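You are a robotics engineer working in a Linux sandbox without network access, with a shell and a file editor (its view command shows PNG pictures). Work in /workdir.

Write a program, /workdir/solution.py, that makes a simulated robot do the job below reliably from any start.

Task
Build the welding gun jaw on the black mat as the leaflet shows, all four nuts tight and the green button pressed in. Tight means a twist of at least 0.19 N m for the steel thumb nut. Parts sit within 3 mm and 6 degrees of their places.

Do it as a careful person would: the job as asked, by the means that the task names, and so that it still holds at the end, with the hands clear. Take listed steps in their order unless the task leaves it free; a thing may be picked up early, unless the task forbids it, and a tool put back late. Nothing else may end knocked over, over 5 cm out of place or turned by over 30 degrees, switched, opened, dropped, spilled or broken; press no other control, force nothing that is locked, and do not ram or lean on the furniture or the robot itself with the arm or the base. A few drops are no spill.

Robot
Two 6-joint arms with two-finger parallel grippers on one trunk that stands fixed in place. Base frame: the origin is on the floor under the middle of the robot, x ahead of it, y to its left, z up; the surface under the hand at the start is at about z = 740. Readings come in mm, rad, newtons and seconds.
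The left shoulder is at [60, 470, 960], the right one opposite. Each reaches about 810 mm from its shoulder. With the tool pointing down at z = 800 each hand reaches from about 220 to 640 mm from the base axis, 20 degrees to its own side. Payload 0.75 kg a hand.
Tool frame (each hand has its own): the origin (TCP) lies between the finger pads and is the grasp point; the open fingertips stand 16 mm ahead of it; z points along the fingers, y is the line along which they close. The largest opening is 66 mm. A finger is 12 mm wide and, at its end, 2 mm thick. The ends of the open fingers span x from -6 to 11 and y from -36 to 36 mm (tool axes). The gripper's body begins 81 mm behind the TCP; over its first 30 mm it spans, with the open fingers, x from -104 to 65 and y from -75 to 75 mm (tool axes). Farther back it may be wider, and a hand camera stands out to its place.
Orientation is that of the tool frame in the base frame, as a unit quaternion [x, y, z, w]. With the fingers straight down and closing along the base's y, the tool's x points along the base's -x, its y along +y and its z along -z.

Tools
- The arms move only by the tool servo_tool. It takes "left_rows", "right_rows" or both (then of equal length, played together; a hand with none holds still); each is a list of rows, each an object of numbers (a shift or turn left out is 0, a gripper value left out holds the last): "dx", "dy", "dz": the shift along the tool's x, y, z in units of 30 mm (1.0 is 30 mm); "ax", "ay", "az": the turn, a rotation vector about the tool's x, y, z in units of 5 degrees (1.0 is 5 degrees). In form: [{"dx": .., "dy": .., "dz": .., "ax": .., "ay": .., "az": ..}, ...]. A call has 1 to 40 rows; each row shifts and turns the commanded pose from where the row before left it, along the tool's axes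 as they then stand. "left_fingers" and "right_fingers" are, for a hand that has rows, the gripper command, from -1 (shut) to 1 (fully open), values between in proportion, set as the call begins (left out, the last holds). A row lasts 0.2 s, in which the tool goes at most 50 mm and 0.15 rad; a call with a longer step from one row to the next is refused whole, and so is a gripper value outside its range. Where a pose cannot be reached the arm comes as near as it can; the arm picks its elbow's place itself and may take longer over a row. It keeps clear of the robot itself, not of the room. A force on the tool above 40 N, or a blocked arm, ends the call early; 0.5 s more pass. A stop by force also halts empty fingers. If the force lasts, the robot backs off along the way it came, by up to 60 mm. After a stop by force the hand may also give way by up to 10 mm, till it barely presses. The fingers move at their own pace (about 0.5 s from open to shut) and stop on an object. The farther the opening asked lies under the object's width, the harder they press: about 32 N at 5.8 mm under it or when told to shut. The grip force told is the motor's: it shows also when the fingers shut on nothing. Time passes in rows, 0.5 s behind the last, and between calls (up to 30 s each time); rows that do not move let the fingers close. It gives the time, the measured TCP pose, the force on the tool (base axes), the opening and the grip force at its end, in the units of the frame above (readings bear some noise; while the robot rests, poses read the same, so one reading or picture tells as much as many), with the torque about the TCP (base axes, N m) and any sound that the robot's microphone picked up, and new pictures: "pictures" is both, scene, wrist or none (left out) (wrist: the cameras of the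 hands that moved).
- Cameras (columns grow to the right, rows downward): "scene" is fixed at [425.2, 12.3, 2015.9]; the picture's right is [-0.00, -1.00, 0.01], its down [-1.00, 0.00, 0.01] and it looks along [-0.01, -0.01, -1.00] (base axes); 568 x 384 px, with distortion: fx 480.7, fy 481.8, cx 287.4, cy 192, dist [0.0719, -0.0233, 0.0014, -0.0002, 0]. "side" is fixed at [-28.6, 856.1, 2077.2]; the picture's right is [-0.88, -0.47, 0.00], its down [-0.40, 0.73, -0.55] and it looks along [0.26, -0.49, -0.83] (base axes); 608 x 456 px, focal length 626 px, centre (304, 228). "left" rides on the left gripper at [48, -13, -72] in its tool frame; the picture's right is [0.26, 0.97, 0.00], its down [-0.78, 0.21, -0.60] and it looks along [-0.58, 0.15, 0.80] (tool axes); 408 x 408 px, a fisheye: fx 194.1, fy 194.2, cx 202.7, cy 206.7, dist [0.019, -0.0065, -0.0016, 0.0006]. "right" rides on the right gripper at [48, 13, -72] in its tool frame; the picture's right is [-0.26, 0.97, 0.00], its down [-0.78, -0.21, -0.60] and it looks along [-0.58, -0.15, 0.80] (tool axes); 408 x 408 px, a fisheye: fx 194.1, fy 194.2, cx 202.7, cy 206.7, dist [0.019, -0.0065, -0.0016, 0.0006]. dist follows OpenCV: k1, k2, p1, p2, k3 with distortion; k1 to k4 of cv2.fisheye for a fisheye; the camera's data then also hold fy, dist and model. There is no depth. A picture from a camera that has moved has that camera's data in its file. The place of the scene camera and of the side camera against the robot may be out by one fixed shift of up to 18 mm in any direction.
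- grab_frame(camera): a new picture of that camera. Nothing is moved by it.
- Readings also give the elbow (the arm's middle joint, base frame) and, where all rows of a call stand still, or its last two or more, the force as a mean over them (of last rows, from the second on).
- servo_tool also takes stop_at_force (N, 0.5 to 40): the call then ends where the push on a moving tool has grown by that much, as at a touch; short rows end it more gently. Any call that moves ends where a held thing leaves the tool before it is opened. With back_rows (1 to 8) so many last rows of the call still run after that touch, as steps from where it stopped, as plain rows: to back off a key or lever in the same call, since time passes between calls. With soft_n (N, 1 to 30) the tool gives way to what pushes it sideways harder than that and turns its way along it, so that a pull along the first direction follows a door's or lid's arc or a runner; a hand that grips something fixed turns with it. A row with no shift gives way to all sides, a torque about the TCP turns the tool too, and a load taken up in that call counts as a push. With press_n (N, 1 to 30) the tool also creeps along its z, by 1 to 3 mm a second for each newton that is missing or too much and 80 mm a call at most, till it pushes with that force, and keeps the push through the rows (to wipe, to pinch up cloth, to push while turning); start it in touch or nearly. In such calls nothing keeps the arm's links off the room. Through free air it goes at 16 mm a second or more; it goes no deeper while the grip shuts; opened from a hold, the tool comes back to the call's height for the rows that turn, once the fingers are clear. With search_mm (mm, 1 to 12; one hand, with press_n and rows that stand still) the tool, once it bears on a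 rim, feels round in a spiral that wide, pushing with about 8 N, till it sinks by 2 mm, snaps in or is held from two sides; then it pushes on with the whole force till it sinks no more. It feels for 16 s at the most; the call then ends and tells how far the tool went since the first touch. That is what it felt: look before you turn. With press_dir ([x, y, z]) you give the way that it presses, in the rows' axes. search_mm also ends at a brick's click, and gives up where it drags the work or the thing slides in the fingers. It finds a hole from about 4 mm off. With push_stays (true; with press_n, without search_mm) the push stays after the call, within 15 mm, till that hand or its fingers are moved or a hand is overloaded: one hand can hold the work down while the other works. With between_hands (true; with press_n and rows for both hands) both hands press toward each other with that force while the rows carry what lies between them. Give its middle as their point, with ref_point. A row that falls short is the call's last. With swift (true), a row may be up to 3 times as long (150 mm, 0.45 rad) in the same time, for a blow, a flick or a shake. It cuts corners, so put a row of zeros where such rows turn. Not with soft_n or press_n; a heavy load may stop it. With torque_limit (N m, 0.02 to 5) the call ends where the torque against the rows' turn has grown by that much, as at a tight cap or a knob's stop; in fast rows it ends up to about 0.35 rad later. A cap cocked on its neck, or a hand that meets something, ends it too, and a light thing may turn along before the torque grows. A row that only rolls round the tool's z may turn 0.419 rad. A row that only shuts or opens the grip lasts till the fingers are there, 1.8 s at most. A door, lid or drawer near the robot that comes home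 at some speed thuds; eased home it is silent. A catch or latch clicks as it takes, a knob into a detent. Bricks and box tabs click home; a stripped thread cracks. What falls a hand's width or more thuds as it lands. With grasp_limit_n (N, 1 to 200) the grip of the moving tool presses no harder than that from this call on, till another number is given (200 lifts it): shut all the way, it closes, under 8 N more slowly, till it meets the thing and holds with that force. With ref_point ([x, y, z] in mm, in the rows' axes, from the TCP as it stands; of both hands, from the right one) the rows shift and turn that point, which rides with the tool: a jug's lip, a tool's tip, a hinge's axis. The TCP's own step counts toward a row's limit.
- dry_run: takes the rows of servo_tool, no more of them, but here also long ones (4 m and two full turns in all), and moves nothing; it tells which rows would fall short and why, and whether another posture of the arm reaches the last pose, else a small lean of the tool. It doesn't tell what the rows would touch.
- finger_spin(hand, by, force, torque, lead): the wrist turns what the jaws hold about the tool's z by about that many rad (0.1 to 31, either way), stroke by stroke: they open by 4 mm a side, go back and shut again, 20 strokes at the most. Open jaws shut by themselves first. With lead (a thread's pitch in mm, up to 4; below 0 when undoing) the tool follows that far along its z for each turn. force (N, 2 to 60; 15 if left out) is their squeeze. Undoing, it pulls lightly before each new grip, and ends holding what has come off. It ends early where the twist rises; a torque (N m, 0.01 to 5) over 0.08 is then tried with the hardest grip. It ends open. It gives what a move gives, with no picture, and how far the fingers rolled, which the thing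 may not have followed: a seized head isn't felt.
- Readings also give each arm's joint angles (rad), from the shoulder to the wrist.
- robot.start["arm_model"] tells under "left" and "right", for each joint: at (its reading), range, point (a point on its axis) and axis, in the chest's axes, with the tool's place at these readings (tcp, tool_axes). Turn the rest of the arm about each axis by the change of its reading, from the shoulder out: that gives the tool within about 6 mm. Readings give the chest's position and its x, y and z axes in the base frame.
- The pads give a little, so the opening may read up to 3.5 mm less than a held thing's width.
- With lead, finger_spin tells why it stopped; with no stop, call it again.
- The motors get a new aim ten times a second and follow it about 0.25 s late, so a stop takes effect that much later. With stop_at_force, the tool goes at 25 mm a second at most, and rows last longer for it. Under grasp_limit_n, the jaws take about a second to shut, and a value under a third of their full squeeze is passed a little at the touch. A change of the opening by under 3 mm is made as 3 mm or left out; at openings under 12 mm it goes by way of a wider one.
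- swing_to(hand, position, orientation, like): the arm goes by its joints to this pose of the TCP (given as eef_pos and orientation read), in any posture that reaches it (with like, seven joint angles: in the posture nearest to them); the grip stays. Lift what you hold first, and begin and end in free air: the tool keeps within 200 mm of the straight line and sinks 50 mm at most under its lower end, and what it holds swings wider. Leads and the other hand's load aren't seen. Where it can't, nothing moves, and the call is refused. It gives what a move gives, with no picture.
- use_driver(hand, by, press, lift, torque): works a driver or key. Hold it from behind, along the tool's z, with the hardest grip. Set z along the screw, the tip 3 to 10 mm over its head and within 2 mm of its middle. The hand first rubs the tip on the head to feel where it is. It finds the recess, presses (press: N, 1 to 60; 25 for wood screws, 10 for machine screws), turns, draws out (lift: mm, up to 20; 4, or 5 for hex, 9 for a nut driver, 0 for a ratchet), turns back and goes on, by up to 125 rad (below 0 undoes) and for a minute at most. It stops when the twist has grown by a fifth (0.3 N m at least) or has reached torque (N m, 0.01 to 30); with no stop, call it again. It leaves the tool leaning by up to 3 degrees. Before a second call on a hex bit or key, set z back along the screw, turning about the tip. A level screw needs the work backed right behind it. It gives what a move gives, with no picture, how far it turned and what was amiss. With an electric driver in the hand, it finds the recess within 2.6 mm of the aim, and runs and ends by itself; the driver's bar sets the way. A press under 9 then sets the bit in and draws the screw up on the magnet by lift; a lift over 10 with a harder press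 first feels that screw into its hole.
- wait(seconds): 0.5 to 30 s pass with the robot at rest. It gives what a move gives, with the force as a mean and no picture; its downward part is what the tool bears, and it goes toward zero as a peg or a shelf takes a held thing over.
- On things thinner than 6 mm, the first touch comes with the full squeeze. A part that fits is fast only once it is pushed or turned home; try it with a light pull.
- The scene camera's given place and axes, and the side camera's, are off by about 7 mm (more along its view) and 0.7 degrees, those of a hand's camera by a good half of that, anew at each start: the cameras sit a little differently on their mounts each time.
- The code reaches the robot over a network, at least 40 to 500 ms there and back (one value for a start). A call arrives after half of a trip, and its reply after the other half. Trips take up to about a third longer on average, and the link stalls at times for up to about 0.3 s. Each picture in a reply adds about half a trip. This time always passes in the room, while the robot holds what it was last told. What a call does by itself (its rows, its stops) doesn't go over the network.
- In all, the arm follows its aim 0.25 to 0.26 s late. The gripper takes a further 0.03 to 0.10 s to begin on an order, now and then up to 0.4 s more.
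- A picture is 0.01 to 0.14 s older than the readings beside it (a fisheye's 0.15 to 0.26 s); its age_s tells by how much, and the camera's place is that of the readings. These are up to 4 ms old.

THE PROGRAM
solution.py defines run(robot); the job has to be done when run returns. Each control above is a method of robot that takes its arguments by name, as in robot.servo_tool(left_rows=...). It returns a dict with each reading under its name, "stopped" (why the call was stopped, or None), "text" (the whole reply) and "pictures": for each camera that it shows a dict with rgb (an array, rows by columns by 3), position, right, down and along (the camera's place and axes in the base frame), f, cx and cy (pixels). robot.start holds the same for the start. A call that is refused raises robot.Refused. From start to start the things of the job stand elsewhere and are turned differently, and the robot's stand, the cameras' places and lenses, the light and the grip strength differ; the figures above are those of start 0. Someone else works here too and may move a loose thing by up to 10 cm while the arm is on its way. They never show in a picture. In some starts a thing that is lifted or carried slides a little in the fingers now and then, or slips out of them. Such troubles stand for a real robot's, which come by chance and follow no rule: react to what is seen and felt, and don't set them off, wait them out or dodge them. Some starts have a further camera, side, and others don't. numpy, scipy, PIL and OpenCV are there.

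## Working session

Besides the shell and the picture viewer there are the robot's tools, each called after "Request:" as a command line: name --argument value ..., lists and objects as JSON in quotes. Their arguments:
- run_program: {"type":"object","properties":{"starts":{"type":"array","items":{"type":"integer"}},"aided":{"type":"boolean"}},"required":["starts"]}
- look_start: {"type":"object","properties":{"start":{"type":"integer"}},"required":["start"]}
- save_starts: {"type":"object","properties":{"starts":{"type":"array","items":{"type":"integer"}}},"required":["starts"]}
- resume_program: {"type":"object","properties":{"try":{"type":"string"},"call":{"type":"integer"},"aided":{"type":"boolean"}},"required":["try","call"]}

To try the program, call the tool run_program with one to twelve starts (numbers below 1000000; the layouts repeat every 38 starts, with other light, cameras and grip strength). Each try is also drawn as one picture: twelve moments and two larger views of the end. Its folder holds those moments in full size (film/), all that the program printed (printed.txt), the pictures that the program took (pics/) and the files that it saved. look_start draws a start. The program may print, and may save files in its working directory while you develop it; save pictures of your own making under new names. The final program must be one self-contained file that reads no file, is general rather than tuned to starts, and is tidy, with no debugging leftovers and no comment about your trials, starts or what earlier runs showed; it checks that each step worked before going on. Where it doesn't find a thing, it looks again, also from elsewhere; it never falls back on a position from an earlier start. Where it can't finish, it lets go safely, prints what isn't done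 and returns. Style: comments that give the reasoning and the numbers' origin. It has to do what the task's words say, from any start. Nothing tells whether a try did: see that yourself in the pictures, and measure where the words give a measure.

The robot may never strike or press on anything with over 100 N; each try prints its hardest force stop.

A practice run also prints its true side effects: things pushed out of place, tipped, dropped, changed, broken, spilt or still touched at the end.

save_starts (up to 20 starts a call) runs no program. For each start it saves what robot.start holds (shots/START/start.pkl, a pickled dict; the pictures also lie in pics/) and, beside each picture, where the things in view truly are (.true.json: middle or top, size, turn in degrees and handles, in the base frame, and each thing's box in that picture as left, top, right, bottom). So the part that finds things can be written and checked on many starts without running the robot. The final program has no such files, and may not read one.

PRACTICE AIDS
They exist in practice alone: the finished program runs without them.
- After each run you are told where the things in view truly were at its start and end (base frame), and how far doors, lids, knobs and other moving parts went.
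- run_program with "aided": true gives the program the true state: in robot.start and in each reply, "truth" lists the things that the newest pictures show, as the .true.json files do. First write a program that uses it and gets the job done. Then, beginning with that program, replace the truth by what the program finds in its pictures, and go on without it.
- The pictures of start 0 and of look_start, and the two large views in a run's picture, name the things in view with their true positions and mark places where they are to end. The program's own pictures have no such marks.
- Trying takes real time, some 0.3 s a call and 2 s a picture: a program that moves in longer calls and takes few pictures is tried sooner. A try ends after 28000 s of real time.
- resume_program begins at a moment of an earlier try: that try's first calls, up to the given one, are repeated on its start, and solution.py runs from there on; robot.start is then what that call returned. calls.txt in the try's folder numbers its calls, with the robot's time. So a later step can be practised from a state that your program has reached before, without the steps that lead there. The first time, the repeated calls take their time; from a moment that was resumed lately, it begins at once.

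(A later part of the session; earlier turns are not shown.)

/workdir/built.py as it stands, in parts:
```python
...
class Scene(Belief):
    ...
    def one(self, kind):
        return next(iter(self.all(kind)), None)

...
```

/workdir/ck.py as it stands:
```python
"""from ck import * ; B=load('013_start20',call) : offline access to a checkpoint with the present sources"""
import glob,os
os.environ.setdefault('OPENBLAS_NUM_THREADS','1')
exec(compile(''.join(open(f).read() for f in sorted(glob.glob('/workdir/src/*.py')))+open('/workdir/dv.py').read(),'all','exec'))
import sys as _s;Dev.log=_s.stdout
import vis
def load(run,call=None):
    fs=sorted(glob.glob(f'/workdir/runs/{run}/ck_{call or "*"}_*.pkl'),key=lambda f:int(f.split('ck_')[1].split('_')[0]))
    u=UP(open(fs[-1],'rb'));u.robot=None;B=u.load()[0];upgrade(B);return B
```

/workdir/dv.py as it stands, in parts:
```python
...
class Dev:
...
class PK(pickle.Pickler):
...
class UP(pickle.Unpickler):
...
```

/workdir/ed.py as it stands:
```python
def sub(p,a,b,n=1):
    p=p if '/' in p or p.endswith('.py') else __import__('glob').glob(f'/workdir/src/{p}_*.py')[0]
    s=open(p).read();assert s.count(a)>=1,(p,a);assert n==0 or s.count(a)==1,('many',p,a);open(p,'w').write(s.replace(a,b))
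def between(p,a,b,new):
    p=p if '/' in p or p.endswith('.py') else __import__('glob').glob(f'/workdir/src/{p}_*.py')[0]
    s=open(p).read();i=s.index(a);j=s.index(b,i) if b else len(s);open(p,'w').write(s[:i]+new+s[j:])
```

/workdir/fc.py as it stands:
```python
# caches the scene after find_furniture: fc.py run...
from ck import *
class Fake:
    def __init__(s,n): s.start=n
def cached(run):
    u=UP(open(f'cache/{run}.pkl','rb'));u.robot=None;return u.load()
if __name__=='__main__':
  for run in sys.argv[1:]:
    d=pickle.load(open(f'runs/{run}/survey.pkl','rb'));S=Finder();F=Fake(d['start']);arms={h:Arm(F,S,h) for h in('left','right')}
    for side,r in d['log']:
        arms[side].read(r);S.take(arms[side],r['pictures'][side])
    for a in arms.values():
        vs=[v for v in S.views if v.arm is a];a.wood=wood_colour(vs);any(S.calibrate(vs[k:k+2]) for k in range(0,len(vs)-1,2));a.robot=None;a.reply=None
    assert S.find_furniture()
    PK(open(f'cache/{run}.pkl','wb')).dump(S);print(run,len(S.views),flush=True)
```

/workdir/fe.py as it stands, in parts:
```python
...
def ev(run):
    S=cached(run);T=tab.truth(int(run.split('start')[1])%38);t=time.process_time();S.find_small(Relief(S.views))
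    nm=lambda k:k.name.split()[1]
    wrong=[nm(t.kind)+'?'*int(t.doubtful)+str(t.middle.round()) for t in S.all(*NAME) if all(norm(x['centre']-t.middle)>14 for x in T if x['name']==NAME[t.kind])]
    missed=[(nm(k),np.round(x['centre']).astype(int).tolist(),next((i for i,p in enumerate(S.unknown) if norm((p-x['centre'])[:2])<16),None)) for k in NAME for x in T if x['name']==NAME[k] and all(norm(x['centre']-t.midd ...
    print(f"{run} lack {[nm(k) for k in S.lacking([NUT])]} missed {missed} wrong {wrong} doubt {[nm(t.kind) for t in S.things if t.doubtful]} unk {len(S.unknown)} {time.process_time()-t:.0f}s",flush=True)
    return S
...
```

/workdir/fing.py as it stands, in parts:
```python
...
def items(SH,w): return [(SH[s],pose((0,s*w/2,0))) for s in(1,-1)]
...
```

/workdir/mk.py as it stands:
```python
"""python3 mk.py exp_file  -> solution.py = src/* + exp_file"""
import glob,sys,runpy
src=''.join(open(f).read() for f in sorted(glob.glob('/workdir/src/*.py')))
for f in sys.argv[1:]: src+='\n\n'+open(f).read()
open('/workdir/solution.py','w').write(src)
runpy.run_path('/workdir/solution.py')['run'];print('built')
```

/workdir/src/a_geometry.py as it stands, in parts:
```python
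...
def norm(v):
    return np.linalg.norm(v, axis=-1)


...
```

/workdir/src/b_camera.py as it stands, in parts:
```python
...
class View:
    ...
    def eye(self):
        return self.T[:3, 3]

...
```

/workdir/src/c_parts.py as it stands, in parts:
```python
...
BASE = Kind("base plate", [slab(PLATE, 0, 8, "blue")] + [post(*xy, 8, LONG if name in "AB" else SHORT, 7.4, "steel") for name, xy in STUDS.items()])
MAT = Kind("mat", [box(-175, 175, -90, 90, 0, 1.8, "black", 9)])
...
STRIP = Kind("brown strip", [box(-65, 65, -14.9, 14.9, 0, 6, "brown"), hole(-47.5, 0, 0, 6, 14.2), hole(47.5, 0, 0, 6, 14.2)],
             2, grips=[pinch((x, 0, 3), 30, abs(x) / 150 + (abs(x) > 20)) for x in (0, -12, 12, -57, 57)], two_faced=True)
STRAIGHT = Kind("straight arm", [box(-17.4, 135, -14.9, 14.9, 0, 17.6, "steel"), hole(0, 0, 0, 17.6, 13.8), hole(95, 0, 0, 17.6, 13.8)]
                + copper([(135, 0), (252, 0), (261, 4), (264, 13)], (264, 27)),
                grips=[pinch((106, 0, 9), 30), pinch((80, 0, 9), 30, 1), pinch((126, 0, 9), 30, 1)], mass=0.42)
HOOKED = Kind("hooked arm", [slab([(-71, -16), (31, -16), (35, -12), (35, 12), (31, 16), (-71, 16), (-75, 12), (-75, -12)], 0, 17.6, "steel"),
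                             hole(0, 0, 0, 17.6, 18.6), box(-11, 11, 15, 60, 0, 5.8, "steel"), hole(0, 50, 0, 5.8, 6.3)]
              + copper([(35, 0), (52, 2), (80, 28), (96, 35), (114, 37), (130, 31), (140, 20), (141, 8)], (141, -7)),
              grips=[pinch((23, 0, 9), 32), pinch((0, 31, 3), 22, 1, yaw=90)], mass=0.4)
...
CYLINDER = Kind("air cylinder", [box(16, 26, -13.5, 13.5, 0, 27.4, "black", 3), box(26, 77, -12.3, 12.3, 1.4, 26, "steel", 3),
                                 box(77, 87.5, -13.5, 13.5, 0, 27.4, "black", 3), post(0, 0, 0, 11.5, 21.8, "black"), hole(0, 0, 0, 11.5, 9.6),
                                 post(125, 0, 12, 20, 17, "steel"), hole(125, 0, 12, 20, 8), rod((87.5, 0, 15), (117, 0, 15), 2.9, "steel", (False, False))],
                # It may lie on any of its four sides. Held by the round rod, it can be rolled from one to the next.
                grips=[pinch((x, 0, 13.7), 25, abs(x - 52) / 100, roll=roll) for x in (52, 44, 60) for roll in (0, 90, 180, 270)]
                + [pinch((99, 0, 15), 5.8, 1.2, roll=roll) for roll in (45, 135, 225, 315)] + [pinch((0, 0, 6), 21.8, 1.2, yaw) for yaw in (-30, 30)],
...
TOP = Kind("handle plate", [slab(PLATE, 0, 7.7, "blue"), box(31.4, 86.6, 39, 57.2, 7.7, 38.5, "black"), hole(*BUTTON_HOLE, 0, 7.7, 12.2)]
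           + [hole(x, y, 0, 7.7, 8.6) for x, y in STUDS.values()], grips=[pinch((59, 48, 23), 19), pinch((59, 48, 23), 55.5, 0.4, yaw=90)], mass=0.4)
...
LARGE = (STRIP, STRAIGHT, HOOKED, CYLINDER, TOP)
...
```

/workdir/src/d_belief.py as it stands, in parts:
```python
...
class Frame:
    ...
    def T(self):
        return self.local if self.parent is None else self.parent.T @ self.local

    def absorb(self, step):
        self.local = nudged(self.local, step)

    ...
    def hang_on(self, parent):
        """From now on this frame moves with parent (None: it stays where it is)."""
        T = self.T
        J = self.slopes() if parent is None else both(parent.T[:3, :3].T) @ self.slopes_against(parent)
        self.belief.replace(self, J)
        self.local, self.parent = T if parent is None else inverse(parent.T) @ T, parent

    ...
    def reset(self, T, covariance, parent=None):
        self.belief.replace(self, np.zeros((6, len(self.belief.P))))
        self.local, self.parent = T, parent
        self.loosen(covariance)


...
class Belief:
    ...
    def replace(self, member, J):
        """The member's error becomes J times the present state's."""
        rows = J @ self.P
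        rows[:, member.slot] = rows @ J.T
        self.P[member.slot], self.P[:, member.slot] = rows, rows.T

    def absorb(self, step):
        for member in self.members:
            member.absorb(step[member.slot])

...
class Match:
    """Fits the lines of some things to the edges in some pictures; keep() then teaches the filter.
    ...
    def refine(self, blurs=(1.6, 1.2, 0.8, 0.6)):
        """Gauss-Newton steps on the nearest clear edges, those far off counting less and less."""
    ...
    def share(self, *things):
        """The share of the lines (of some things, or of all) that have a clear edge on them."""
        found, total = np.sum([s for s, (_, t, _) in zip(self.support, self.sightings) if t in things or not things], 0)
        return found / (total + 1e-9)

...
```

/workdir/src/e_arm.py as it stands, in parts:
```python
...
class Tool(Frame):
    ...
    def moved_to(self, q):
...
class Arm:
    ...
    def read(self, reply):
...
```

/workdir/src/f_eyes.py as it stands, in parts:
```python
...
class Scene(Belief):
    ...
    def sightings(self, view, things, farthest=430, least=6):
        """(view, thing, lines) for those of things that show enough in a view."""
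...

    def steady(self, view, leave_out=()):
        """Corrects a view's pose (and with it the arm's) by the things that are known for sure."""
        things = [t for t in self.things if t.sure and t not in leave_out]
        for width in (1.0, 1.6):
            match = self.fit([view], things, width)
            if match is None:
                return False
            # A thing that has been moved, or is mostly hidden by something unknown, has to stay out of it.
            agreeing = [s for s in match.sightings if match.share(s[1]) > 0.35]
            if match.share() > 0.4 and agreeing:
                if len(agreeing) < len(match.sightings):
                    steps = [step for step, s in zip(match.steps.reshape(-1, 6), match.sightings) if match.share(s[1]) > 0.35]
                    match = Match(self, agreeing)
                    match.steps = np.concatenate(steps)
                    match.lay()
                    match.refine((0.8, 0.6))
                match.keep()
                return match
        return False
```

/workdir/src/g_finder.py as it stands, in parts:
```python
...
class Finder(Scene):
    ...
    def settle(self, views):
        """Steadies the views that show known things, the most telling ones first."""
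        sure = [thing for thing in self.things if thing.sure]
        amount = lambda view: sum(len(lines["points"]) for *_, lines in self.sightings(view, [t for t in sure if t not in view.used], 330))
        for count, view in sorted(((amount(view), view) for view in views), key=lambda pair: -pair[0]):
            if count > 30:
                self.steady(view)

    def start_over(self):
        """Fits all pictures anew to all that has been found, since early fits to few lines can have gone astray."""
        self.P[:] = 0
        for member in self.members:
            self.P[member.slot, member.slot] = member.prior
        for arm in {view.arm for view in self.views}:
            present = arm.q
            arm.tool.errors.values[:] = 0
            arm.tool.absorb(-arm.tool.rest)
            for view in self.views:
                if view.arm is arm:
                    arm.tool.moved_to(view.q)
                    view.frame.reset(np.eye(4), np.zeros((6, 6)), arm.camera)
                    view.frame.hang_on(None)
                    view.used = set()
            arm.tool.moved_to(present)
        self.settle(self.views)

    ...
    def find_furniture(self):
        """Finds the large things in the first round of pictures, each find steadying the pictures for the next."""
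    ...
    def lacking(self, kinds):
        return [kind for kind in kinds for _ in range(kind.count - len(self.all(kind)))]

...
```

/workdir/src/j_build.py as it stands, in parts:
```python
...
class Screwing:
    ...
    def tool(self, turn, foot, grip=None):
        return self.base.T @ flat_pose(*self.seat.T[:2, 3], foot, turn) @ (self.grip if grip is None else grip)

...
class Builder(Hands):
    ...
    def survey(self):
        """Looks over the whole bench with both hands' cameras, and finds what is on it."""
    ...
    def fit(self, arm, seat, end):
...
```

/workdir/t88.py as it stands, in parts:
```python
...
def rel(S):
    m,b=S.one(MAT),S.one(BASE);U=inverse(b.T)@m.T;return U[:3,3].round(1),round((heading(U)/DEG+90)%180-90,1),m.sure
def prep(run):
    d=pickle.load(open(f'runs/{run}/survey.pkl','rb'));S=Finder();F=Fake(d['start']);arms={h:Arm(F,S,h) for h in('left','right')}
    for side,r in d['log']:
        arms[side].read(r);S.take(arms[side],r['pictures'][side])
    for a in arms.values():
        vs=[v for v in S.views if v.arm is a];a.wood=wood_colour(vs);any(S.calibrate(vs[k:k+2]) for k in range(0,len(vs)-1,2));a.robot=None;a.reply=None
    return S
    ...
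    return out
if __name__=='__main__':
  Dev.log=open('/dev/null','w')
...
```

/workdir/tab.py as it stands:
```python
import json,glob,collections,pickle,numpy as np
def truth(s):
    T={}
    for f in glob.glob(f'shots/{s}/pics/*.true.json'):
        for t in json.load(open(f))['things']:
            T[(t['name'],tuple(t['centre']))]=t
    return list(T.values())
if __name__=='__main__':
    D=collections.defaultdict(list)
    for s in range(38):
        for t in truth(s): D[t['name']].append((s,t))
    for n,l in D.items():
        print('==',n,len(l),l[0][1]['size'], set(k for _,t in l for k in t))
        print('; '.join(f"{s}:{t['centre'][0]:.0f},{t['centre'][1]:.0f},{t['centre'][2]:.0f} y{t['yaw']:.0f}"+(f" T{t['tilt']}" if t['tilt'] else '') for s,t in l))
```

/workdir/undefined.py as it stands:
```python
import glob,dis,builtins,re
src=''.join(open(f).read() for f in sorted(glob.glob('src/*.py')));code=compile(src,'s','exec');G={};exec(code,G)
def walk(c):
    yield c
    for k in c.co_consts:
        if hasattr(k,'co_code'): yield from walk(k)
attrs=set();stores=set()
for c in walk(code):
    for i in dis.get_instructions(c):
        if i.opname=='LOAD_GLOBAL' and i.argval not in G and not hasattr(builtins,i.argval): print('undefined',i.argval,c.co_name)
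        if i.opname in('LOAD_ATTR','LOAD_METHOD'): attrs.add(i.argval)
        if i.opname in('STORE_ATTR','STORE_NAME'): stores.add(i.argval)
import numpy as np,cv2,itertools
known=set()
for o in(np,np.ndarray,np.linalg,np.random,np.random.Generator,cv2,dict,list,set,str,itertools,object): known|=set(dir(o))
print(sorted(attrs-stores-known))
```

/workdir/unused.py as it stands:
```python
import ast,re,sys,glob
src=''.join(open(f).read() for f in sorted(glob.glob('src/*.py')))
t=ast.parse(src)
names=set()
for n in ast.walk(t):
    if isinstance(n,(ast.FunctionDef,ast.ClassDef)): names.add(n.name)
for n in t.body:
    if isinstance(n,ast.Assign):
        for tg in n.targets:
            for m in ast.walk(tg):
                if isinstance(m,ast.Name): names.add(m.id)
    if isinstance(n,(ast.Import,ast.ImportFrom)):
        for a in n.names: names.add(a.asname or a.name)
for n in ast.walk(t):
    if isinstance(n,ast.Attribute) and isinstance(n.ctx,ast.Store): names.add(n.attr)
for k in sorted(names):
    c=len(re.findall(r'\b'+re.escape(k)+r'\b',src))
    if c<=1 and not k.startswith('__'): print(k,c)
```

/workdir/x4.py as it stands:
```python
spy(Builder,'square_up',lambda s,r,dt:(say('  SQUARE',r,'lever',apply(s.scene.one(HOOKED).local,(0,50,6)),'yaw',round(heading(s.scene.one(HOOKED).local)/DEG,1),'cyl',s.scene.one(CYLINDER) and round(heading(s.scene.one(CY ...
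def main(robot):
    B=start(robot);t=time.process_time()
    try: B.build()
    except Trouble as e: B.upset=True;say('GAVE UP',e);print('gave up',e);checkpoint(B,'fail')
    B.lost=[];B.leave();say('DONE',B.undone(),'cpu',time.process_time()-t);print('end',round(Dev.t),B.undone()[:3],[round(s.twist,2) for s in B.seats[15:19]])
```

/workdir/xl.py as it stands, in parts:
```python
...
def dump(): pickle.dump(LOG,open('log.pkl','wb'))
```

```bash
cd /workdir && sed -n 1,112p src/d_belief.py; head -1 runs/057_start150/log.txt | cut -c1-200; cat > t89.py <<'EOF'
from t88 import *
Dev.log=open('/dev/null','w')
st=Scene.steady;so=Finder.start_over;on=[0]
def f(s,v,*a):
    r=st(s,v,*a)
    if on[0]: print(v.arm.side,v.eye.round(),r and [(t.kind.name.split()[-1][:4],round(float(r.share(t)),2)) for _,t,_ in r.sightings],rel(s)[:2],s.one(BASE).T[:3,3].round(1))
    return r
def g(s): on[0]=1;print('before',rel(s),s.one(BASE).T[:3,3].round(1));so(s);on[0]=0
Scene.steady=f;Finder.start_over=g
S=prep(sys.argv[1]);S.find_furniture()
EOF
python3 t89.py 057_start123 | cut -c1-230
```

```text
# ----------------------------------------------------------------------------------------------
# What is known: one Kalman filter over the arms' errors, the cameras' mounts and all things' poses
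# ----------------------------------------------------------------------------------------------
def spread(mm, degrees):
    """Covariance of a pose from standard deviations (one number or three each)."""
    return np.diag(np.r_[np.broadcast_to(mm, 3), np.broadcast_to(degrees, 3) * DEG] ** 2)


def carry(lever):
    """Takes a small shift and turn at one point of a body to the point lever away."""
    M = np.eye(6)
    M[:3, 3:] = -cross_matrix(lever)
    return M


def both(R):
    return np.kron(np.eye(2), R)


class Frame:
    """An uncertain pose, given in a parent frame or in the base frame."""

    def __init__(self, belief, T, covariance, parent=None):
        self.belief, self.local, self.parent = belief, T, parent
        belief.add(self, covariance)

    @property
    def T(self):
        return self.local if self.parent is None else self.parent.T @ self.local

    def absorb(self, step):
        self.local = nudged(self.local, step)

    def slopes(self):
        """Shift and turn of this frame in the base frame for a step in the filter's state."""
        if self.parent is None:
            J = np.zeros((6, len(self.belief.P)))
            J[:, self.slot] = np.eye(6)
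            return J
        outer = self.parent.T
        J = carry(outer[:3, :3] @ self.local[:3, 3]) @ self.parent.slopes()
        J[:, self.slot] += both(outer[:3, :3])
        return J

    def slopes_against(self, other):
        return self.slopes() - carry(self.T[:3, 3] - other.T[:3, 3]) @ other.slopes()

    def hang_on(self, parent):
        """From now on this frame moves with parent (None: it stays where it is)."""
        T = self.T
        J = self.slopes() if parent is None else both(parent.T[:3, :3].T) @ self.slopes_against(parent)
        self.belief.replace(self, J)
        self.local, self.parent = T if parent is None else inverse(parent.T) @ T, parent

    def loosen(self, covariance):
        self.belief.P[self.slot, self.slot] += covariance

    def reset(self, T, covariance, parent=None):
        self.belief.replace(self, np.zeros((6, len(self.belief.P))))
        self.local, self.parent = T, parent
        self.loosen(covariance)


class Thing(Frame):
    def __init__(self, belief, kind, T, covariance, parent=None):
        super().__init__(belief, T, covariance, parent)
        self.kind, self.shape = kind, kind.shape
        self.sure = True  # its pose is good enough to steady a picture by
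        self.doubtful = False  # it may be a chance likeness
        self.built = False
        self.faint = False  # it shows too little to be sure of, and the fingers are to tell
        self.unseen = 0  # how often in a row it hasn't shown from where the hand stands to take it
        self.missed = 0  # how often the fingers have shut on nothing where it seemed to be
        self.legs = 0  # how often it has been put down on the bench

    @property
    def middle(self):
        return apply(self.T, self.shape.middle)

    @property
    def cloud(self):
        return apply(self.T, self.shape.cloud)

    def wobble(self, mm, degrees):
        """A covariance for this thing; a turned part's spin about its own axis never shows, so it gets none."""
        keep = np.eye(6)
        if self.kind.profile:
            keep[3:, 3:] -= np.outer(self.local[:3, 2], self.local[:3, 2])
        return keep @ spread(mm, degrees) @ keep


class Belief:
    def __init__(self):
        self.P = np.zeros((0, 0))
        self.members = []
        self.random = np.random.default_rng(0)

    def add(self, member, covariance):
        n = len(self.P)
        member.slot, member.prior = slice(n, n + len(covariance)), covariance
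        self.P = np.pad(self.P, (0, len(covariance)))
        self.P[member.slot, member.slot] = covariance
        self.members.append(member)

    def remove(self, member):
        self.members.remove(member)
        keep = np.delete(np.arange(len(self.P)), member.slot)
        self.P, n = self.P[np.ix_(keep, keep)], 0
        for other in self.members:
            size = other.slot.stop - other.slot.start
[28 90s] [('plate', [453, -49, 774]), ('mat', [444, -112, 741]), ('tray', [464, 225, 753]), ('arm', [348, -165, 748]), ('arm', [269, 175, 748]), ('plate', [537, -471, 759]), ('strip', [261, -457, 755]
before (array([125.1,  50. ,  -2.8]), np.float64(-0.0), True) [511.9  66.2 742.6]
right [ 338. -215.  953.] [('plat', 0.36), ('mat', 0.9), ('arm', 0.93), ('plat', 0.84), ('stri', 0.87), ('cyli', 0.79)] (array([124.9,  44.7,  -2.8]), np.float64(-0.7)) [514.4  65.7 742.6]
right [332. -98. 951.] [('plat', 0.71), ('mat', 1.0), ('tray', 1.0), ('arm', 0.9), ('plat', 0.94), ('stri', 0.9), ('stri', 0.84), ('cyli', 0.84)] (array([126.4,  44.4,  -2.1]), np.float64(-0.6)) [515.4  66.9 742.1]
left [477. 215. 929.] [('plat', 0.96), ('mat', 0.42), ('tray', 0.69)] (array([125.6,  45.2,  -2.8]), np.float64(-0.8)) [514.7  66.4 742.7]
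left [490.  34. 950.] [('plat', 0.95), ('mat', 0.85), ('tray', 0.85)] (array([125.3,  46.9,  -3.2]), np.float64(-0.7)) [513.8  66.3 742.9]
right [ 326. -413.  952.] [('mat', 1.0), ('plat', 0.96), ('stri', 0.9), ('stri', 0.92), ('cyli', 0.92)] (array([125.3,  46.9,  -3.2]), np.float64(-0.7)) [513.7  66.2 742.9]
left [322. 205. 952.] [('plat', 0.78), ('mat', 1.0), ('tray', 0.79), ('arm', 0.6), ('arm', 0.91)] (array([125.2,  47.2,  -3.2]), np.float64(-0.6)) [512.9  66.1 743. ]
right [ 374. -427.  951.] [('mat', 1.0), ('arm', 0.93), ('stri', 0.94), ('stri', 0.96), ('cyli', 0.81)] (array([125.1,  47.1,  -3.2]), np.float64(-0.7)) [513.   66.  742.9]
right [ 488. -225.  940.] [('plat', 0.63), ('mat', 1.0), ('plat', 0.95), ('stri', 0.6), ('cyli', 0.85)] (array([125.2,  47.4,  -3.4]), np.float64(-0.6)) [512.8  66.1 743.1]
left [336.  17. 955.] [('plat', 0.81), ('mat', 1.0), ('tray', 0.87), ('arm', 0.92), ('arm', 1.0)] (array([125.1,  47.8,  -3.5]), np.float64(-0.5)) [512.8  65.8 743. ]
right [ 485. -113.  927.] [('plat', 0.89), ('mat', 1.0), ('tray', 0.92), ('plat', 0.75)] (array([125. ,  48.3,  -3.7]), np.float64(-0.5)) [512.6  65.7 743.1]
left [367. 235. 951.] [('plat', 0.83), ('mat', 1.0), ('tray', 0.86), ('arm', 1.0), ('arm', 0.84)] (array([125. ,  48.5,  -3.7]), np.float64(-0.4)) [512.5  65.6 743.1]
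right [ 475. -420.  929.] [('plat', 1.0), ('mat', 1.0), ('plat', 0.93), ('cyli', 0.78)] (array([125. ,  48.5,  -3.7]), np.float64(-0.5)) [512.5  65.6 743.1]
right [ 366. -281.  953.] [('plat', 0.9), ('mat', 0.99), ('arm', 0.92), ('stri', 0.96), ('stri', 0.95), ('cyli', 0.95)] (array([125. ,  48.7,  -3.7]), np.float64(-0.4)) [512.4  65.6 743.1]
left [340. 297. 955.] [('plat', 0.86), ('mat', 1.0), ('tray', 0.81), ('arm', 0.95)] (array([125. ,  48.7,  -3.7]), np.float64(-0.4)) [512.4  65.5 743.1]
left [490. 307. 941.] [('mat', 1.0), ('tray', 0.71)] (array([125. ,  48.7,  -3.7]), np.float64(-0.4)) [512.4  65.5 743.1]
right [383. -76. 949.] [('mat', 1.0), ('arm', 0.97), ('stri', 0.94), ('stri', 0.97)] (array([125. ,  48.7,  -3.7]), np.float64(-0.4)) [512.4  65.5 743.1]
left [383.  47. 951.] [('tray', 0.81), ('arm', 1.0), ('arm', 0.91)] (array([125. ,  48.7,  -3.7]), np.float64(-0.4)) [512.5  65.5 743.1]
left [384. 358. 954.] [('plat', 0.45), ('mat', 1.0), ('tray', 0.84), ('arm', 0.86), ('arm', 0.88)] (array([125. ,  48.7,  -3.7]), np.float64(-0.4)) [512.4  65.4 743.1]
left [325. 488. 951.] [('tray', 0.79), ('arm', 0.96)] (array([125. ,  48.7,  -3.7]), np.float64(-0.4)) [512.4  65.4 743.1]
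left [332. 533. 952.] [('tray', 0.82), ('arm', 0.95)] (array([125. ,  48.7,  -3.7]), np.float64(-0.4)) [512.4  65.4 743.1]
left [475. 490. 930.] [('tray', 0.82)] (array([125. ,  48.7,  -3.7]), np.float64(-0.4)) [512.5  65.4 743.1]
```

```bash
cd /workdir && cat > t90.py <<'EOF'
# survey consistency over seeds: t90.py k/n seeds
from t88 import *
import tab
Dev.log=open('/dev/null','w')
NM={STRIP:'brown insulating strip',STRAIGHT:'straight copper arm',HOOKED:'hooked copper arm',CYLINDER:'small air cylinder',TOP:'blue handle plate'}
k,n=map(int,sys.argv[1].split('/'))
runs=sorted(os.path.basename(os.path.dirname(f)) for f in glob.glob('runs/05[67]_start*/survey.pkl'))
for run in runs[k::n]:
    out=[]
    for seed in map(int,sys.argv[2:]):
        S=prep(run);S.random=np.random.default_rng(seed)
        if not S.find_furniture(): out.append('FAIL');continue
        sh={}
        for v in S.views:
            v.used=set();x=S.fit([v],[t for t in S.things if t.sure],width=0.001) 
            if x:
                for (_,t,_),sup in zip(x.sightings,x.support): sh.setdefault(t,[]).append(sup)
        tot={t:np.sum(s,0) for t,s in sh.items()};worst=min(tot,key=lambda t:tot[t][0]/tot[t][1])
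        r=rel(S);bad=norm(r[0][:2]-(125,50.1))>1.2
        out.append(f"{'BAD ' if bad else ''}{r[0]} all {sum(x[0] for x in tot.values())/sum(x[1] for x in tot.values()):.3f} worst {worst.kind.name.split()[0]} {tot[worst][0]/tot[worst][1]:.2f} lack {len(S.lacking(LARGE))}")
    print(run,' | '.join(out),flush=True)
EOF
(python3 t90.py 0/2 1 > l0.log 2>&1 &  python3 t90.py 1/2 1 > l1.log 2>&1; wait); cat l0.log l1.log
```

```text
056_start100 [124.5  49.4  -3.7] all 0.871 worst tray 0.73 lack 0
056_start103 [125.   50.2  -3.2] all 0.859 worst tray 0.74 lack 0
056_start111 [125.1  50.1  -3.1] all 0.865 worst tray 0.74 lack 0
056_start84 BAD [124.4  36.5  -3.2] all 0.833 worst mat 0.40 lack 0
056_start91 [124.8  50.5  -3.7] all 0.814 worst tray 0.51 lack 0
056_start94 [123.9  50.1  -2.9] all 0.836 worst brown 0.73 lack 0
057_start116 [125.1  50.2  -3.1] all 0.859 worst tray 0.75 lack 0
057_start121 [125.2  50.4  -3.6] all 0.776 worst tray 0.50 lack 0
057_start123 [124.8  50.1  -3.1] all 0.729 worst brown 0.34 lack 0
057_start130 [124.5  50.   -3. ] all 0.854 worst tray 0.73 lack 0
057_start140 [124.9  49.9  -2.7] all 0.849 worst tray 0.74 lack 0
057_start147 [125.4  50.2  -3.5] all 0.839 worst tray 0.71 lack 0
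056_start102 [124.9  50.   -2.8] all 0.807 worst air 0.39 lack 0
056_start110 [125.2  50.   -3.2] all 0.820 worst straight 0.47 lack 0
056_start82 [124.9  50.   -2.8] all 0.848 worst hooked 0.72 lack 0
056_start87 [125.1  50.   -3. ] all 0.801 worst hooked 0.46 lack 0
056_start93 [125.   50.2  -3.9] all 0.766 worst tray 0.48 lack 0
056_start98 [124.7  50.2  -3.4] all 0.767 worst air 0.42 lack 0
057_start119 [125.   50.   -3.1] all 0.808 worst hooked 0.59 lack 0
057_start122 [125.  50.  -3.] all 0.863 worst tray 0.76 lack 0
057_start128 [124.7  50.3  -3.2] all 0.824 worst tray 0.69 lack 0
057_start134 [125.   50.1  -3. ] all 0.854 worst tray 0.73 lack 0
057_start143 [125.1  50.   -2.9] all 0.867 worst tray 0.75 lack 0
057_start150 [124.8  50.2  -2.8] all 0.849 worst tray 0.71 lack 0
```

```bash
cd /workdir && mkdir -p pre && cat > t91.py <<'EOF'
# caches the state before start_over
from t88 import *
Dev.log=open('/dev/null','w')
k,n=map(int,sys.argv[1].split('/'))
runs=sorted(os.path.basename(os.path.dirname(f)) for f in glob.glob('runs/05[67]_start*/survey.pkl'))
class Halt(Exception): pass
def halt(s): raise Halt
Finder.start_over=halt
for run in runs[k::n]:
    S=prep(run);S.random=np.random.default_rng(1)
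    try: S.find_furniture()
    except Halt: PK(open(f'pre/{run}.pkl','wb')).dump(S);print(run,rel(S),flush=True)
EOF
(python3 t91.py 0/2 > l0.log 2>&1 &  python3 t91.py 1/2 > l1.log 2>&1; wait); cat l0.log l1.log; du -sh pre; df -h . | tail -1
```

```text
056_start100 (array([125.3,  49.7,  -3. ]), np.float64(-0.0), True)
056_start103 (array([124.9,  49.9,  -3.2]), np.float64(-0.1), True)
056_start111 (array([125.1,  50.1,  -3. ]), np.float64(-0.0), True)
056_start84 (array([124.8,  50.1,  -2.6]), np.float64(0.0), True)
056_start91 (array([125. ,  50. ,  -3.6]), np.float64(-0.0), True)
056_start94 (array([124.8,  50. ,  -2.6]), np.float64(-0.0), True)
057_start116 (array([125.2,  50.2,  -3.1]), np.float64(0.1), True)
057_start121 (array([125. ,  50.2,  -3.5]), np.float64(0.0), True)
057_start123 (array([125.1,  50. ,  -3.5]), np.float64(-0.0), True)
057_start130 (array([125. ,  50.1,  -2.9]), np.float64(-0.0), True)
057_start140 (array([124.8,  49.9,  -2.5]), np.float64(-0.0), True)
057_start147 (array([125.3,  50.2,  -3.3]), np.float64(0.0), True)
056_start102 (array([124.9,  49.9,  -2.5]), np.float64(-0.0), True)
056_start110 (array([125.2,  50.1,  -3. ]), np.float64(0.0), True)
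056_start82 (array([124.9,  50. ,  -2.6]), np.float64(-0.0), True)
056_start87 (array([124.9,  50.1,  -2.9]), np.float64(0.0), True)
056_start93 (array([125.1,  50. ,  -3.3]), np.float64(-0.0), True)
056_start98 (array([124.8,  50.1,  -3.1]), np.float64(-0.1), True)
057_start119 (array([125.3,  50.1,  -2.9]), np.float64(-0.0), True)
057_start122 (array([125. ,  50. ,  -2.9]), np.float64(-0.0), True)
057_start128 (array([125.1,  50.2,  -3. ]), np.float64(-0.0), True)
057_start134 (array([125. ,  50.1,  -2.8]), np.float64(0.0), True)
057_start143 (array([125.1,  50.1,  -2.8]), np.float64(-0.0), True)
057_start150 (array([125.3,  49.9,  -2.9]), np.float64(-0.0), True)
1.4G	pre
/dev/vda        252G   21G   61G  26% /
```

```bash
cd /workdir && cat > t92.py <<'EOF'
from t88 import *
Dev.log=open('/dev/null','w')
def quality(S):
    sh={}
    for v in S.views:
        u=v.used;v.used=set();ss=S.sightings(v,[t for t in S.things if t.sure]);v.used=u
        if ss:
            x=Match(S,ss);x.C=x.C*1e-9;x.refine((0.6,))
            for (_,t,_),sup in zip(x.sightings,x.support): sh.setdefault(t,[]).append(sup)
    tot={t:np.sum(s,0) for t,s in sh.items()};worst=min(tot,key=lambda t:tot[t][0]/tot[t][1])
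    return sum(x[0] for x in tot.values())/sum(x[1] for x in tot.values()),tot[worst][0]/tot[worst][1],norm(rel(S)[0][:2]-(125,50.1)),S.one(MAT).T[2,3]-740
def again(S,zero,scale=1,least=0.35):
    S.P[:]=0
    for m in S.members: S.P[m.slot,m.slot]=m.prior*(scale**2 if isinstance(m,Thing) else 1)
    for arm in {v.arm for v in S.views}:
        present=arm.q
        if zero: arm.tool.errors.values[:]=0
        arm.tool.absorb(-arm.tool.rest)
        for v in S.views:
            if v.arm is arm:
                arm.tool.moved_to(v.q);v.frame.reset(np.eye(4),np.zeros((6,6)),arm.camera);v.frame.hang_on(None);v.used=set()
        arm.tool.moved_to(present)
    Scene.LEAST=least
    S.settle(S.views)
import inspect
src=open('src/f_eyes.py').read();i=src.index('    def steady')
exec('class _S:\n'+src[i:].replace('> 0.35','> Scene.LEAST'));Scene.steady=_S.steady;Scene.LEAST=0.35
V=dict(none=lambda S:None,old=lambda S:again(S,1),l6=lambda S:again(S,1,1,0.6),keep=lambda S:again(S,0),keep6=lambda S:again(S,0,1,0.6),
  two=lambda S:(again(S,1),again(S,0)),two6=lambda S:(again(S,1,1,0.6),again(S,0,1,0.6)),kk6=lambda S:(again(S,0,1,0.6),again(S,0,1,0.6)),
  k6h=lambda S:again(S,0,0.5,0.6),kk6h=lambda S:(again(S,0,1,0.6),again(S,0,0.5,0.5)))
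if __name__=='__main__':
  k,n=map(int,sys.argv[1].split('/'))
  for f in sorted(glob.glob('pre/*.pkl'))[k::n]:
    out=[]
    for name in sys.argv[2:]:
        u=UP(open(f,'rb'));u.robot=None;S=u.load();t=time.process_time();V[name](S);dt=time.process_time()-t
        q=quality(S);out.append(f'{name} {q[0]:.3f} {q[1]:.2f} {q[2]:4.1f}')
    print(f[4:-4].ljust(13),' | '.join(out),f'{dt:.1f}s',flush=True)
EOF
A="none old l6 keep keep6 two6 kk6"; (python3 t92.py 0/2 $A > l0.log 2>&1 &  python3 t92.py 1/2 $A > l1.log 2>&1; wait); cat l0.log l1.log
```

```text
056_start100  none 0.875 0.73  0.5 | old 0.876 0.74  0.2 | l6 0.876 0.74  0.1 | keep 0.875 0.73  0.2 | keep6 0.874 0.72  0.3 | two6 0.874 0.73  0.2 | kk6 0.876 0.73  0.3 1.7s
056_start103  none 0.855 0.73  0.2 | old 0.859 0.74  0.0 | l6 0.859 0.74  0.0 | keep 0.859 0.73  0.0 | keep6 0.859 0.73  0.0 | two6 0.859 0.74  0.0 | kk6 0.858 0.73  0.0 1.8s
056_start111  none 0.866 0.74  0.1 | old 0.860 0.74  0.1 | l6 0.860 0.73  0.1 | keep 0.868 0.74  0.1 | keep6 0.867 0.73  0.1 | two6 0.868 0.74  0.1 | kk6 0.867 0.73  0.1 1.7s
056_start84   none 0.878 0.79  0.2 | old 0.839 0.48  0.2 | l6 0.879 0.80  0.2 | keep 0.881 0.80  0.1 | keep6 0.882 0.80  0.1 | two6 0.881 0.80  0.1 | kk6 0.880 0.80  0.1 1.7s
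056_start91   none 0.855 0.71  0.1 | old 0.864 0.72  0.1 | l6 0.863 0.72  0.1 | keep 0.864 0.73  0.2 | keep6 0.863 0.72  0.2 | two6 0.863 0.72  0.2 | kk6 0.862 0.72  0.2 1.7s
056_start94   none 0.839 0.73  0.2 | old 0.752 0.48  0.2 | l6 0.840 0.73  0.3 | keep 0.842 0.73  0.2 | keep6 0.842 0.73  0.2 | two6 0.843 0.72  0.2 | kk6 0.843 0.73  0.2 1.7s
057_start116  none 0.858 0.75  0.2 | old 0.858 0.75  0.1 | l6 0.857 0.75  0.1 | keep 0.858 0.75  0.1 | keep6 0.858 0.75  0.1 | two6 0.858 0.75  0.1 | kk6 0.858 0.75  0.1 1.6s
057_start121  none 0.817 0.70  0.1 | old 0.775 0.50  0.4 | l6 0.817 0.71  0.3 | keep 0.818 0.70  0.4 | keep6 0.818 0.70  0.4 | two6 0.820 0.71  0.3 | kk6 0.819 0.70  0.4 1.7s
057_start123  none 0.888 0.78  0.1 | old 0.882 0.77  0.1 | l6 0.884 0.78  0.1 | keep 0.887 0.79  0.0 | keep6 0.887 0.79  0.0 | two6 0.887 0.78  0.1 | kk6 0.888 0.79  0.1 1.6s
057_start130  none 0.849 0.72  0.0 | old 0.849 0.73  0.1 | l6 0.831 0.64  0.0 | keep 0.849 0.73  0.1 | keep6 0.848 0.73  0.1 | two6 0.832 0.65  0.1 | kk6 0.849 0.73  0.1 1.7s
057_start140  none 0.859 0.74  0.3 | old 0.758 0.49  8.9 | l6 0.859 0.75  0.3 | keep 0.861 0.75  0.1 | keep6 0.861 0.75  0.1 | two6 0.861 0.75  0.1 | kk6 0.861 0.75  0.1 1.5s
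057_start147  none 0.840 0.71  0.3 | old 0.840 0.71  0.4 | l6 0.840 0.71  0.4 | keep 0.840 0.71  0.4 | keep6 0.839 0.71  0.3 | two6 0.840 0.71  0.3 | kk6 0.840 0.71  0.3 1.5s
056_start102  none 0.882 0.78  0.2 | old 0.883 0.78  0.1 | l6 0.883 0.78  0.1 | keep 0.886 0.78  0.1 | keep6 0.886 0.78  0.1 | two6 0.887 0.78  0.1 | kk6 0.887 0.79  0.1 1.8s
056_start110  none 0.861 0.70  0.2 | old 0.849 0.70  0.2 | l6 0.864 0.71  0.4 | keep 0.866 0.70  0.3 | keep6 0.866 0.70  0.3 | two6 0.865 0.70  0.3 | kk6 0.865 0.70  0.3 1.7s
056_start82   none 0.863 0.75  0.1 | old 0.845 0.67  0.2 | l6 0.864 0.75  0.2 | keep 0.865 0.75  0.1 | keep6 0.865 0.75  0.1 | two6 0.865 0.75  0.1 | kk6 0.865 0.75  0.1 1.7s
056_start87   none 0.862 0.75  0.1 | old 0.857 0.75  0.0 | l6 0.859 0.75  0.0 | keep 0.860 0.74  0.0 | keep6 0.861 0.75  0.0 | two6 0.861 0.75  0.0 | kk6 0.861 0.74  0.0 1.7s
056_start93   none 0.838 0.72  0.1 | old 0.819 0.66  0.2 | l6 0.838 0.70  0.2 | keep 0.837 0.72  0.2 | keep6 0.836 0.71  0.2 | two6 0.837 0.71  0.2 | kk6 0.837 0.71  0.2 1.8s
056_start98   none 0.832 0.70  0.2 | old 0.797 0.63  0.3 | l6 0.827 0.69  0.3 | keep 0.830 0.70  0.1 | keep6 0.830 0.70  0.1 | two6 0.829 0.69  0.1 | kk6 0.829 0.70  0.1 1.8s
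057_start119  none 0.836 0.69  0.3 | old 0.795 0.46  0.1 | l6 0.825 0.62  0.1 | keep 0.837 0.69  0.1 | keep6 0.836 0.69  0.1 | two6 0.830 0.61  0.1 | kk6 0.837 0.68  0.1 1.7s
057_start122  none 0.863 0.76  0.1 | old 0.781 0.40 13.8 | l6 0.816 0.38 14.5 | keep 0.865 0.76  0.1 | keep6 0.866 0.76  0.1 | two6 0.820 0.39 14.4 | kk6 0.865 0.76  0.0 1.6s
057_start128  none 0.829 0.71  0.1 | old 0.786 0.50  0.4 | l6 0.831 0.71  0.3 | keep 0.833 0.71  0.2 | keep6 0.833 0.71  0.2 | two6 0.832 0.71  0.2 | kk6 0.834 0.71  0.2 1.8s
057_start134  none 0.853 0.73  0.0 | old 0.853 0.73  0.0 | l6 0.853 0.73  0.0 | keep 0.852 0.73  0.1 | keep6 0.852 0.73  0.1 | two6 0.853 0.73  0.1 | kk6 0.852 0.73  0.1 1.6s
057_start143  none 0.861 0.73  0.1 | old 0.864 0.75  0.2 | l6 0.863 0.75  0.2 | keep 0.866 0.75  0.2 | keep6 0.867 0.75  0.2 | two6 0.866 0.75  0.1 | kk6 0.867 0.75  0.1 1.5s
057_start150  none 0.848 0.71  0.4 | old 0.769 0.46  7.4 | l6 0.758 0.46  7.4 | keep 0.856 0.71  0.2 | keep6 0.855 0.71  0.2 | two6 0.854 0.71  0.1 | kk6 0.856 0.71  0.2 1.5s
```

```bash
cd /workdir && rm -rf pre && cat > p18.py <<'EOF'
from ed import *
sub('g','''            arm.tool.errors.values[:] = 0
''','')
sub('g','''        """Fits all pictures anew to all that has been found, since early fits to few lines can have gone astray."""
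''','''        """Fits all pictures anew to all that has been found, since early fits to few lines leave the filter too sure of itself."""
''')
EOF
python3 p18.py && rm cache/*.pkl && R=$(ls -d runs/05[67]_start*/survey.pkl runs/04[2-7]_start*/survey.pkl runs/039_start24/survey.pkl 2>/dev/null | cut -d/ -f2) && echo $R | wc -w && cat > t93.py <<'EOF'
from t92 import quality
from t88 import *
import fe,tab
Dev.log=open('/dev/null','w')
k,n=map(int,sys.argv[1].split('/'))
seen={}
for f in sorted(glob.glob('runs/0[3-5]*_start*/survey.pkl')):
    run=f.split('/')[1];seen[int(run.split('start')[1])%38]=run
for run in [seen[l] for l in sorted(seen)][k::n]:
    S=prep(run);ok=S.find_furniture()
    if not ok: print(run,'FAIL');continue
    print(int(run.split('start')[1])%38,np.round(quality(S),2),[k.name for k in S.lacking(LARGE)],end=' ');fe.cached=lambda run:S;fe.ev(run)
EOF
(python3 t93.py 0/2 > fe0.log 2>&1 &  python3 t93.py 1/2 > fe1.log 2>&1; wait); cat fe0.log fe1.log | sort -n | cut -c1-260
```

```text
66
Still running in the background as job /tmp/bash_jobs.1000/8d84f5b16727 (pid 19101).
```

```bash
cd /workdir && cat fe0.log fe1.log | sort -n | cut -c1-230
```

```text
0 [0.87 0.74 0.3  0.07] [] 042_start0 lack [] missed [] wrong [] doubt ['sleeve', 'nut', 'button', 'sleeve', 'pin'] unk 29 35s
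1 [ 0.83  0.73  0.2  -0.09] [] 047_start1 lack [] missed [] wrong [] doubt ['spacer'] unk 21 32s
2 [ 0.86  0.75  0.14 -0.  ] [] 057_start116 lack [] missed [] wrong [] doubt ['pin'] unk 23 34s
3 [0.86 0.75 0.22 0.11] [] 047_start3 lack [] missed [] wrong [] doubt ['nut', 'sleeve', 'washer'] unk 25 34s
4 [0.88 0.79 0.14 0.06] [] 047_start4 lack [] missed [] wrong [] doubt ['spacer'] unk 23 32s
5 [0.84 0.69 0.1  0.02] [] 057_start119 lack [] missed [] wrong [] doubt ['sleeve', 'nut', 'sleeve'] unk 27 31s
6 [0.86 0.75 0.14 0.12] [] 056_start82 lack [] missed [] wrong [] doubt ['sleeve'] unk 24 33s
7 [ 0.82  0.7   0.42 -0.28] [] 057_start121 lack [] missed [('sleeve', [578, 377, 773], 0)] wrong ['sleeve?[388.  11. 749.]'] doubt ['button', 'sleeve', 'pin'] unk 26 34s
8 [0.86 0.76 0.   0.13] [] 057_start122 lack [] missed [] wrong [] doubt ['pin', 'sleeve'] unk 26 33s
9 [0.89 0.78 0.14 0.02] [] 057_start123 lack [] missed [('sleeve', [712, 254, 755], 0)] wrong ['sleeve?[398. -71. 751.]'] doubt ['sleeve', 'sleeve'] unk 24 31s
10 [0.88 0.75 0.1  0.07] [] 047_start10 lack [] missed [] wrong [] doubt ['sleeve'] unk 25 34s
11 [ 0.86  0.74  0.   -0.09] [] 056_start87 lack [] missed [] wrong [] doubt ['sleeve'] unk 26 31s
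12 [ 0.88  0.75  0.1  -0.02] [] 042_start12 lack [] missed [] wrong [] doubt ['sleeve', 'button', 'pin'] unk 24 34s
13 [0.86 0.74 0.1  0.01] [] 047_start13 lack [] missed [] wrong [] doubt ['sleeve', 'sleeve', 'spacer'] unk 25 31s
14 [0.83 0.71 0.22 0.01] [] 057_start128 lack [] missed [('sleeve', [267, 248, 755], 0)] wrong ['sleeve?[357. 400. 745.]'] doubt ['sleeve', 'sleeve', 'bush'] unk 27 30s
15 [ 0.86  0.72  0.2  -0.14] [] 056_start91 lack [] missed [] wrong [] doubt ['sleeve', 'bush'] unk 26 32s
16 [ 0.84  0.73  0.2  -0.03] [] 057_start130 lack [] missed [] wrong [] doubt ['pin', 'nut'] unk 23 29s
17 [ 0.82  0.69  0.22 -0.06] [] 056_start93 lack [] missed [] wrong [] doubt ['nut'] unk 25 31s
18 [ 0.83  0.72 31.6   0.14] [] 056_start94 lack [] missed [] wrong [] doubt ['sleeve'] unk 24 30s
19 [0.9  0.78 0.2  0.14] [] 047_start19 lack [] missed [] wrong [] doubt ['washer', 'pin'] unk 25 33s
20 [0.85 0.73 0.1  0.05] [] 057_start134 lack [] missed [] wrong [] doubt ['pin'] unk 23 30s
21 [ 0.86  0.72  0.   -0.1 ] [] 047_start21 lack [] missed [('pin', [636, 94, 751], 0)] wrong ['pin?[346. 395. 745.]'] doubt ['spacer', 'nut', 'button', 'pin'] unk 26 31s
22 [ 0.83  0.7   0.1  -0.07] [] 056_start98 lack [] missed [('sleeve', [578, 417, 755], 0)] wrong ['sleeve?[278. 174. 754.]'] doubt ['sleeve', 'washer'] unk 27 30s
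23 [0.87 0.76 0.14 0.17] [] 042_start23 lack [] missed [] wrong [] doubt ['nut', 'spacer'] unk 26 31s
24 [0.88 0.73 0.2  0.05] [] 056_start100 lack [] missed [('sleeve', [484, 271, 773], 20)] wrong ['sleeve?[319. -65. 748.]'] doubt ['nut', 'button', 'sleeve'] unk 26 29s
25 [0.88 0.77 0.1  0.12] [] 047_start25 lack [] missed [] wrong [] doubt ['nut', 'nut', 'washer'] unk 24 30s
26 [ 0.86  0.75  0.14 -0.03] [] 057_start140 lack [] missed [] wrong [] doubt ['nut', 'pin', 'sleeve', 'washer'] unk 30 31s
27 [ 0.86  0.74  0.   -0.21] [] 056_start103 lack [] missed [] wrong [] doubt ['sleeve'] unk 25 29s
28 [0.82 0.68 0.22 0.07] [] 047_start28 lack [] missed [] wrong [] doubt ['spacer', 'nut', 'sleeve', 'washer'] unk 27 26s
29 [ 0.87  0.75  0.22 -0.05] [] 057_start143 lack [] missed [] wrong [] doubt ['nut', 'nut', 'spacer'] unk 26 22s
30 [ 0.84  0.78  0.1  -0.01] [] 042_start30 lack [] missed [] wrong [] doubt [] unk 23 19s
31 [0.81 0.67 0.3  0.  ] [] 042_start31 lack [] missed [] wrong [] doubt ['nut', 'nut', 'washer', 'sleeve', 'nut'] unk 29 21s
32 [0.86 0.75 0.1  0.11] [] 047_start32 lack [] missed [] wrong [] doubt ['nut'] unk 23 25s
33 [ 0.84  0.71  0.41 -0.02] [] 057_start147 lack [] missed [('pin', [625, 72, 751], 6)] wrong ['pin?[ 312. -234.  761.]'] doubt ['nut', 'sleeve', 'pin'] unk 24 24s
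34 [0.87 0.7  0.32 0.01] [] 056_start110 lack [] missed [('sleeve', [718, 320, 755], 0)] wrong ['sleeve?[387. 301. 744.]'] doubt ['sleeve', 'sleeve', 'button'] unk 28 22s
35 [0.87 0.74 0.14 0.03] [] 056_start111 lack [] missed [] wrong [] doubt ['washer'] unk 21 23s
36 [ 0.86  0.71  0.22 -0.02] [] 057_start150 lack [] missed [('button', [212, -29, 749], None)] wrong [] doubt ['nut', 'sleeve', 'bush'] unk 27 22s
37 [0.86 0.72 0.22 0.02] [] 047_start37 lack [] missed [('sleeve', [471, 269, 758], 6)] wrong ['sleeve?[258. 132. 753.]'] doubt ['sleeve'] unk 24 23s
```

```bash
cd /workdir && python3 undefined.py; python3 unused.py; python3 mk.py dv.py x4.py && cp -r src src_bak13 && wc -l solution.py
```

```text
['Refused', 'servo_tool', 'start', 'stop', 'swing_to']
built
3356 solution.py
```

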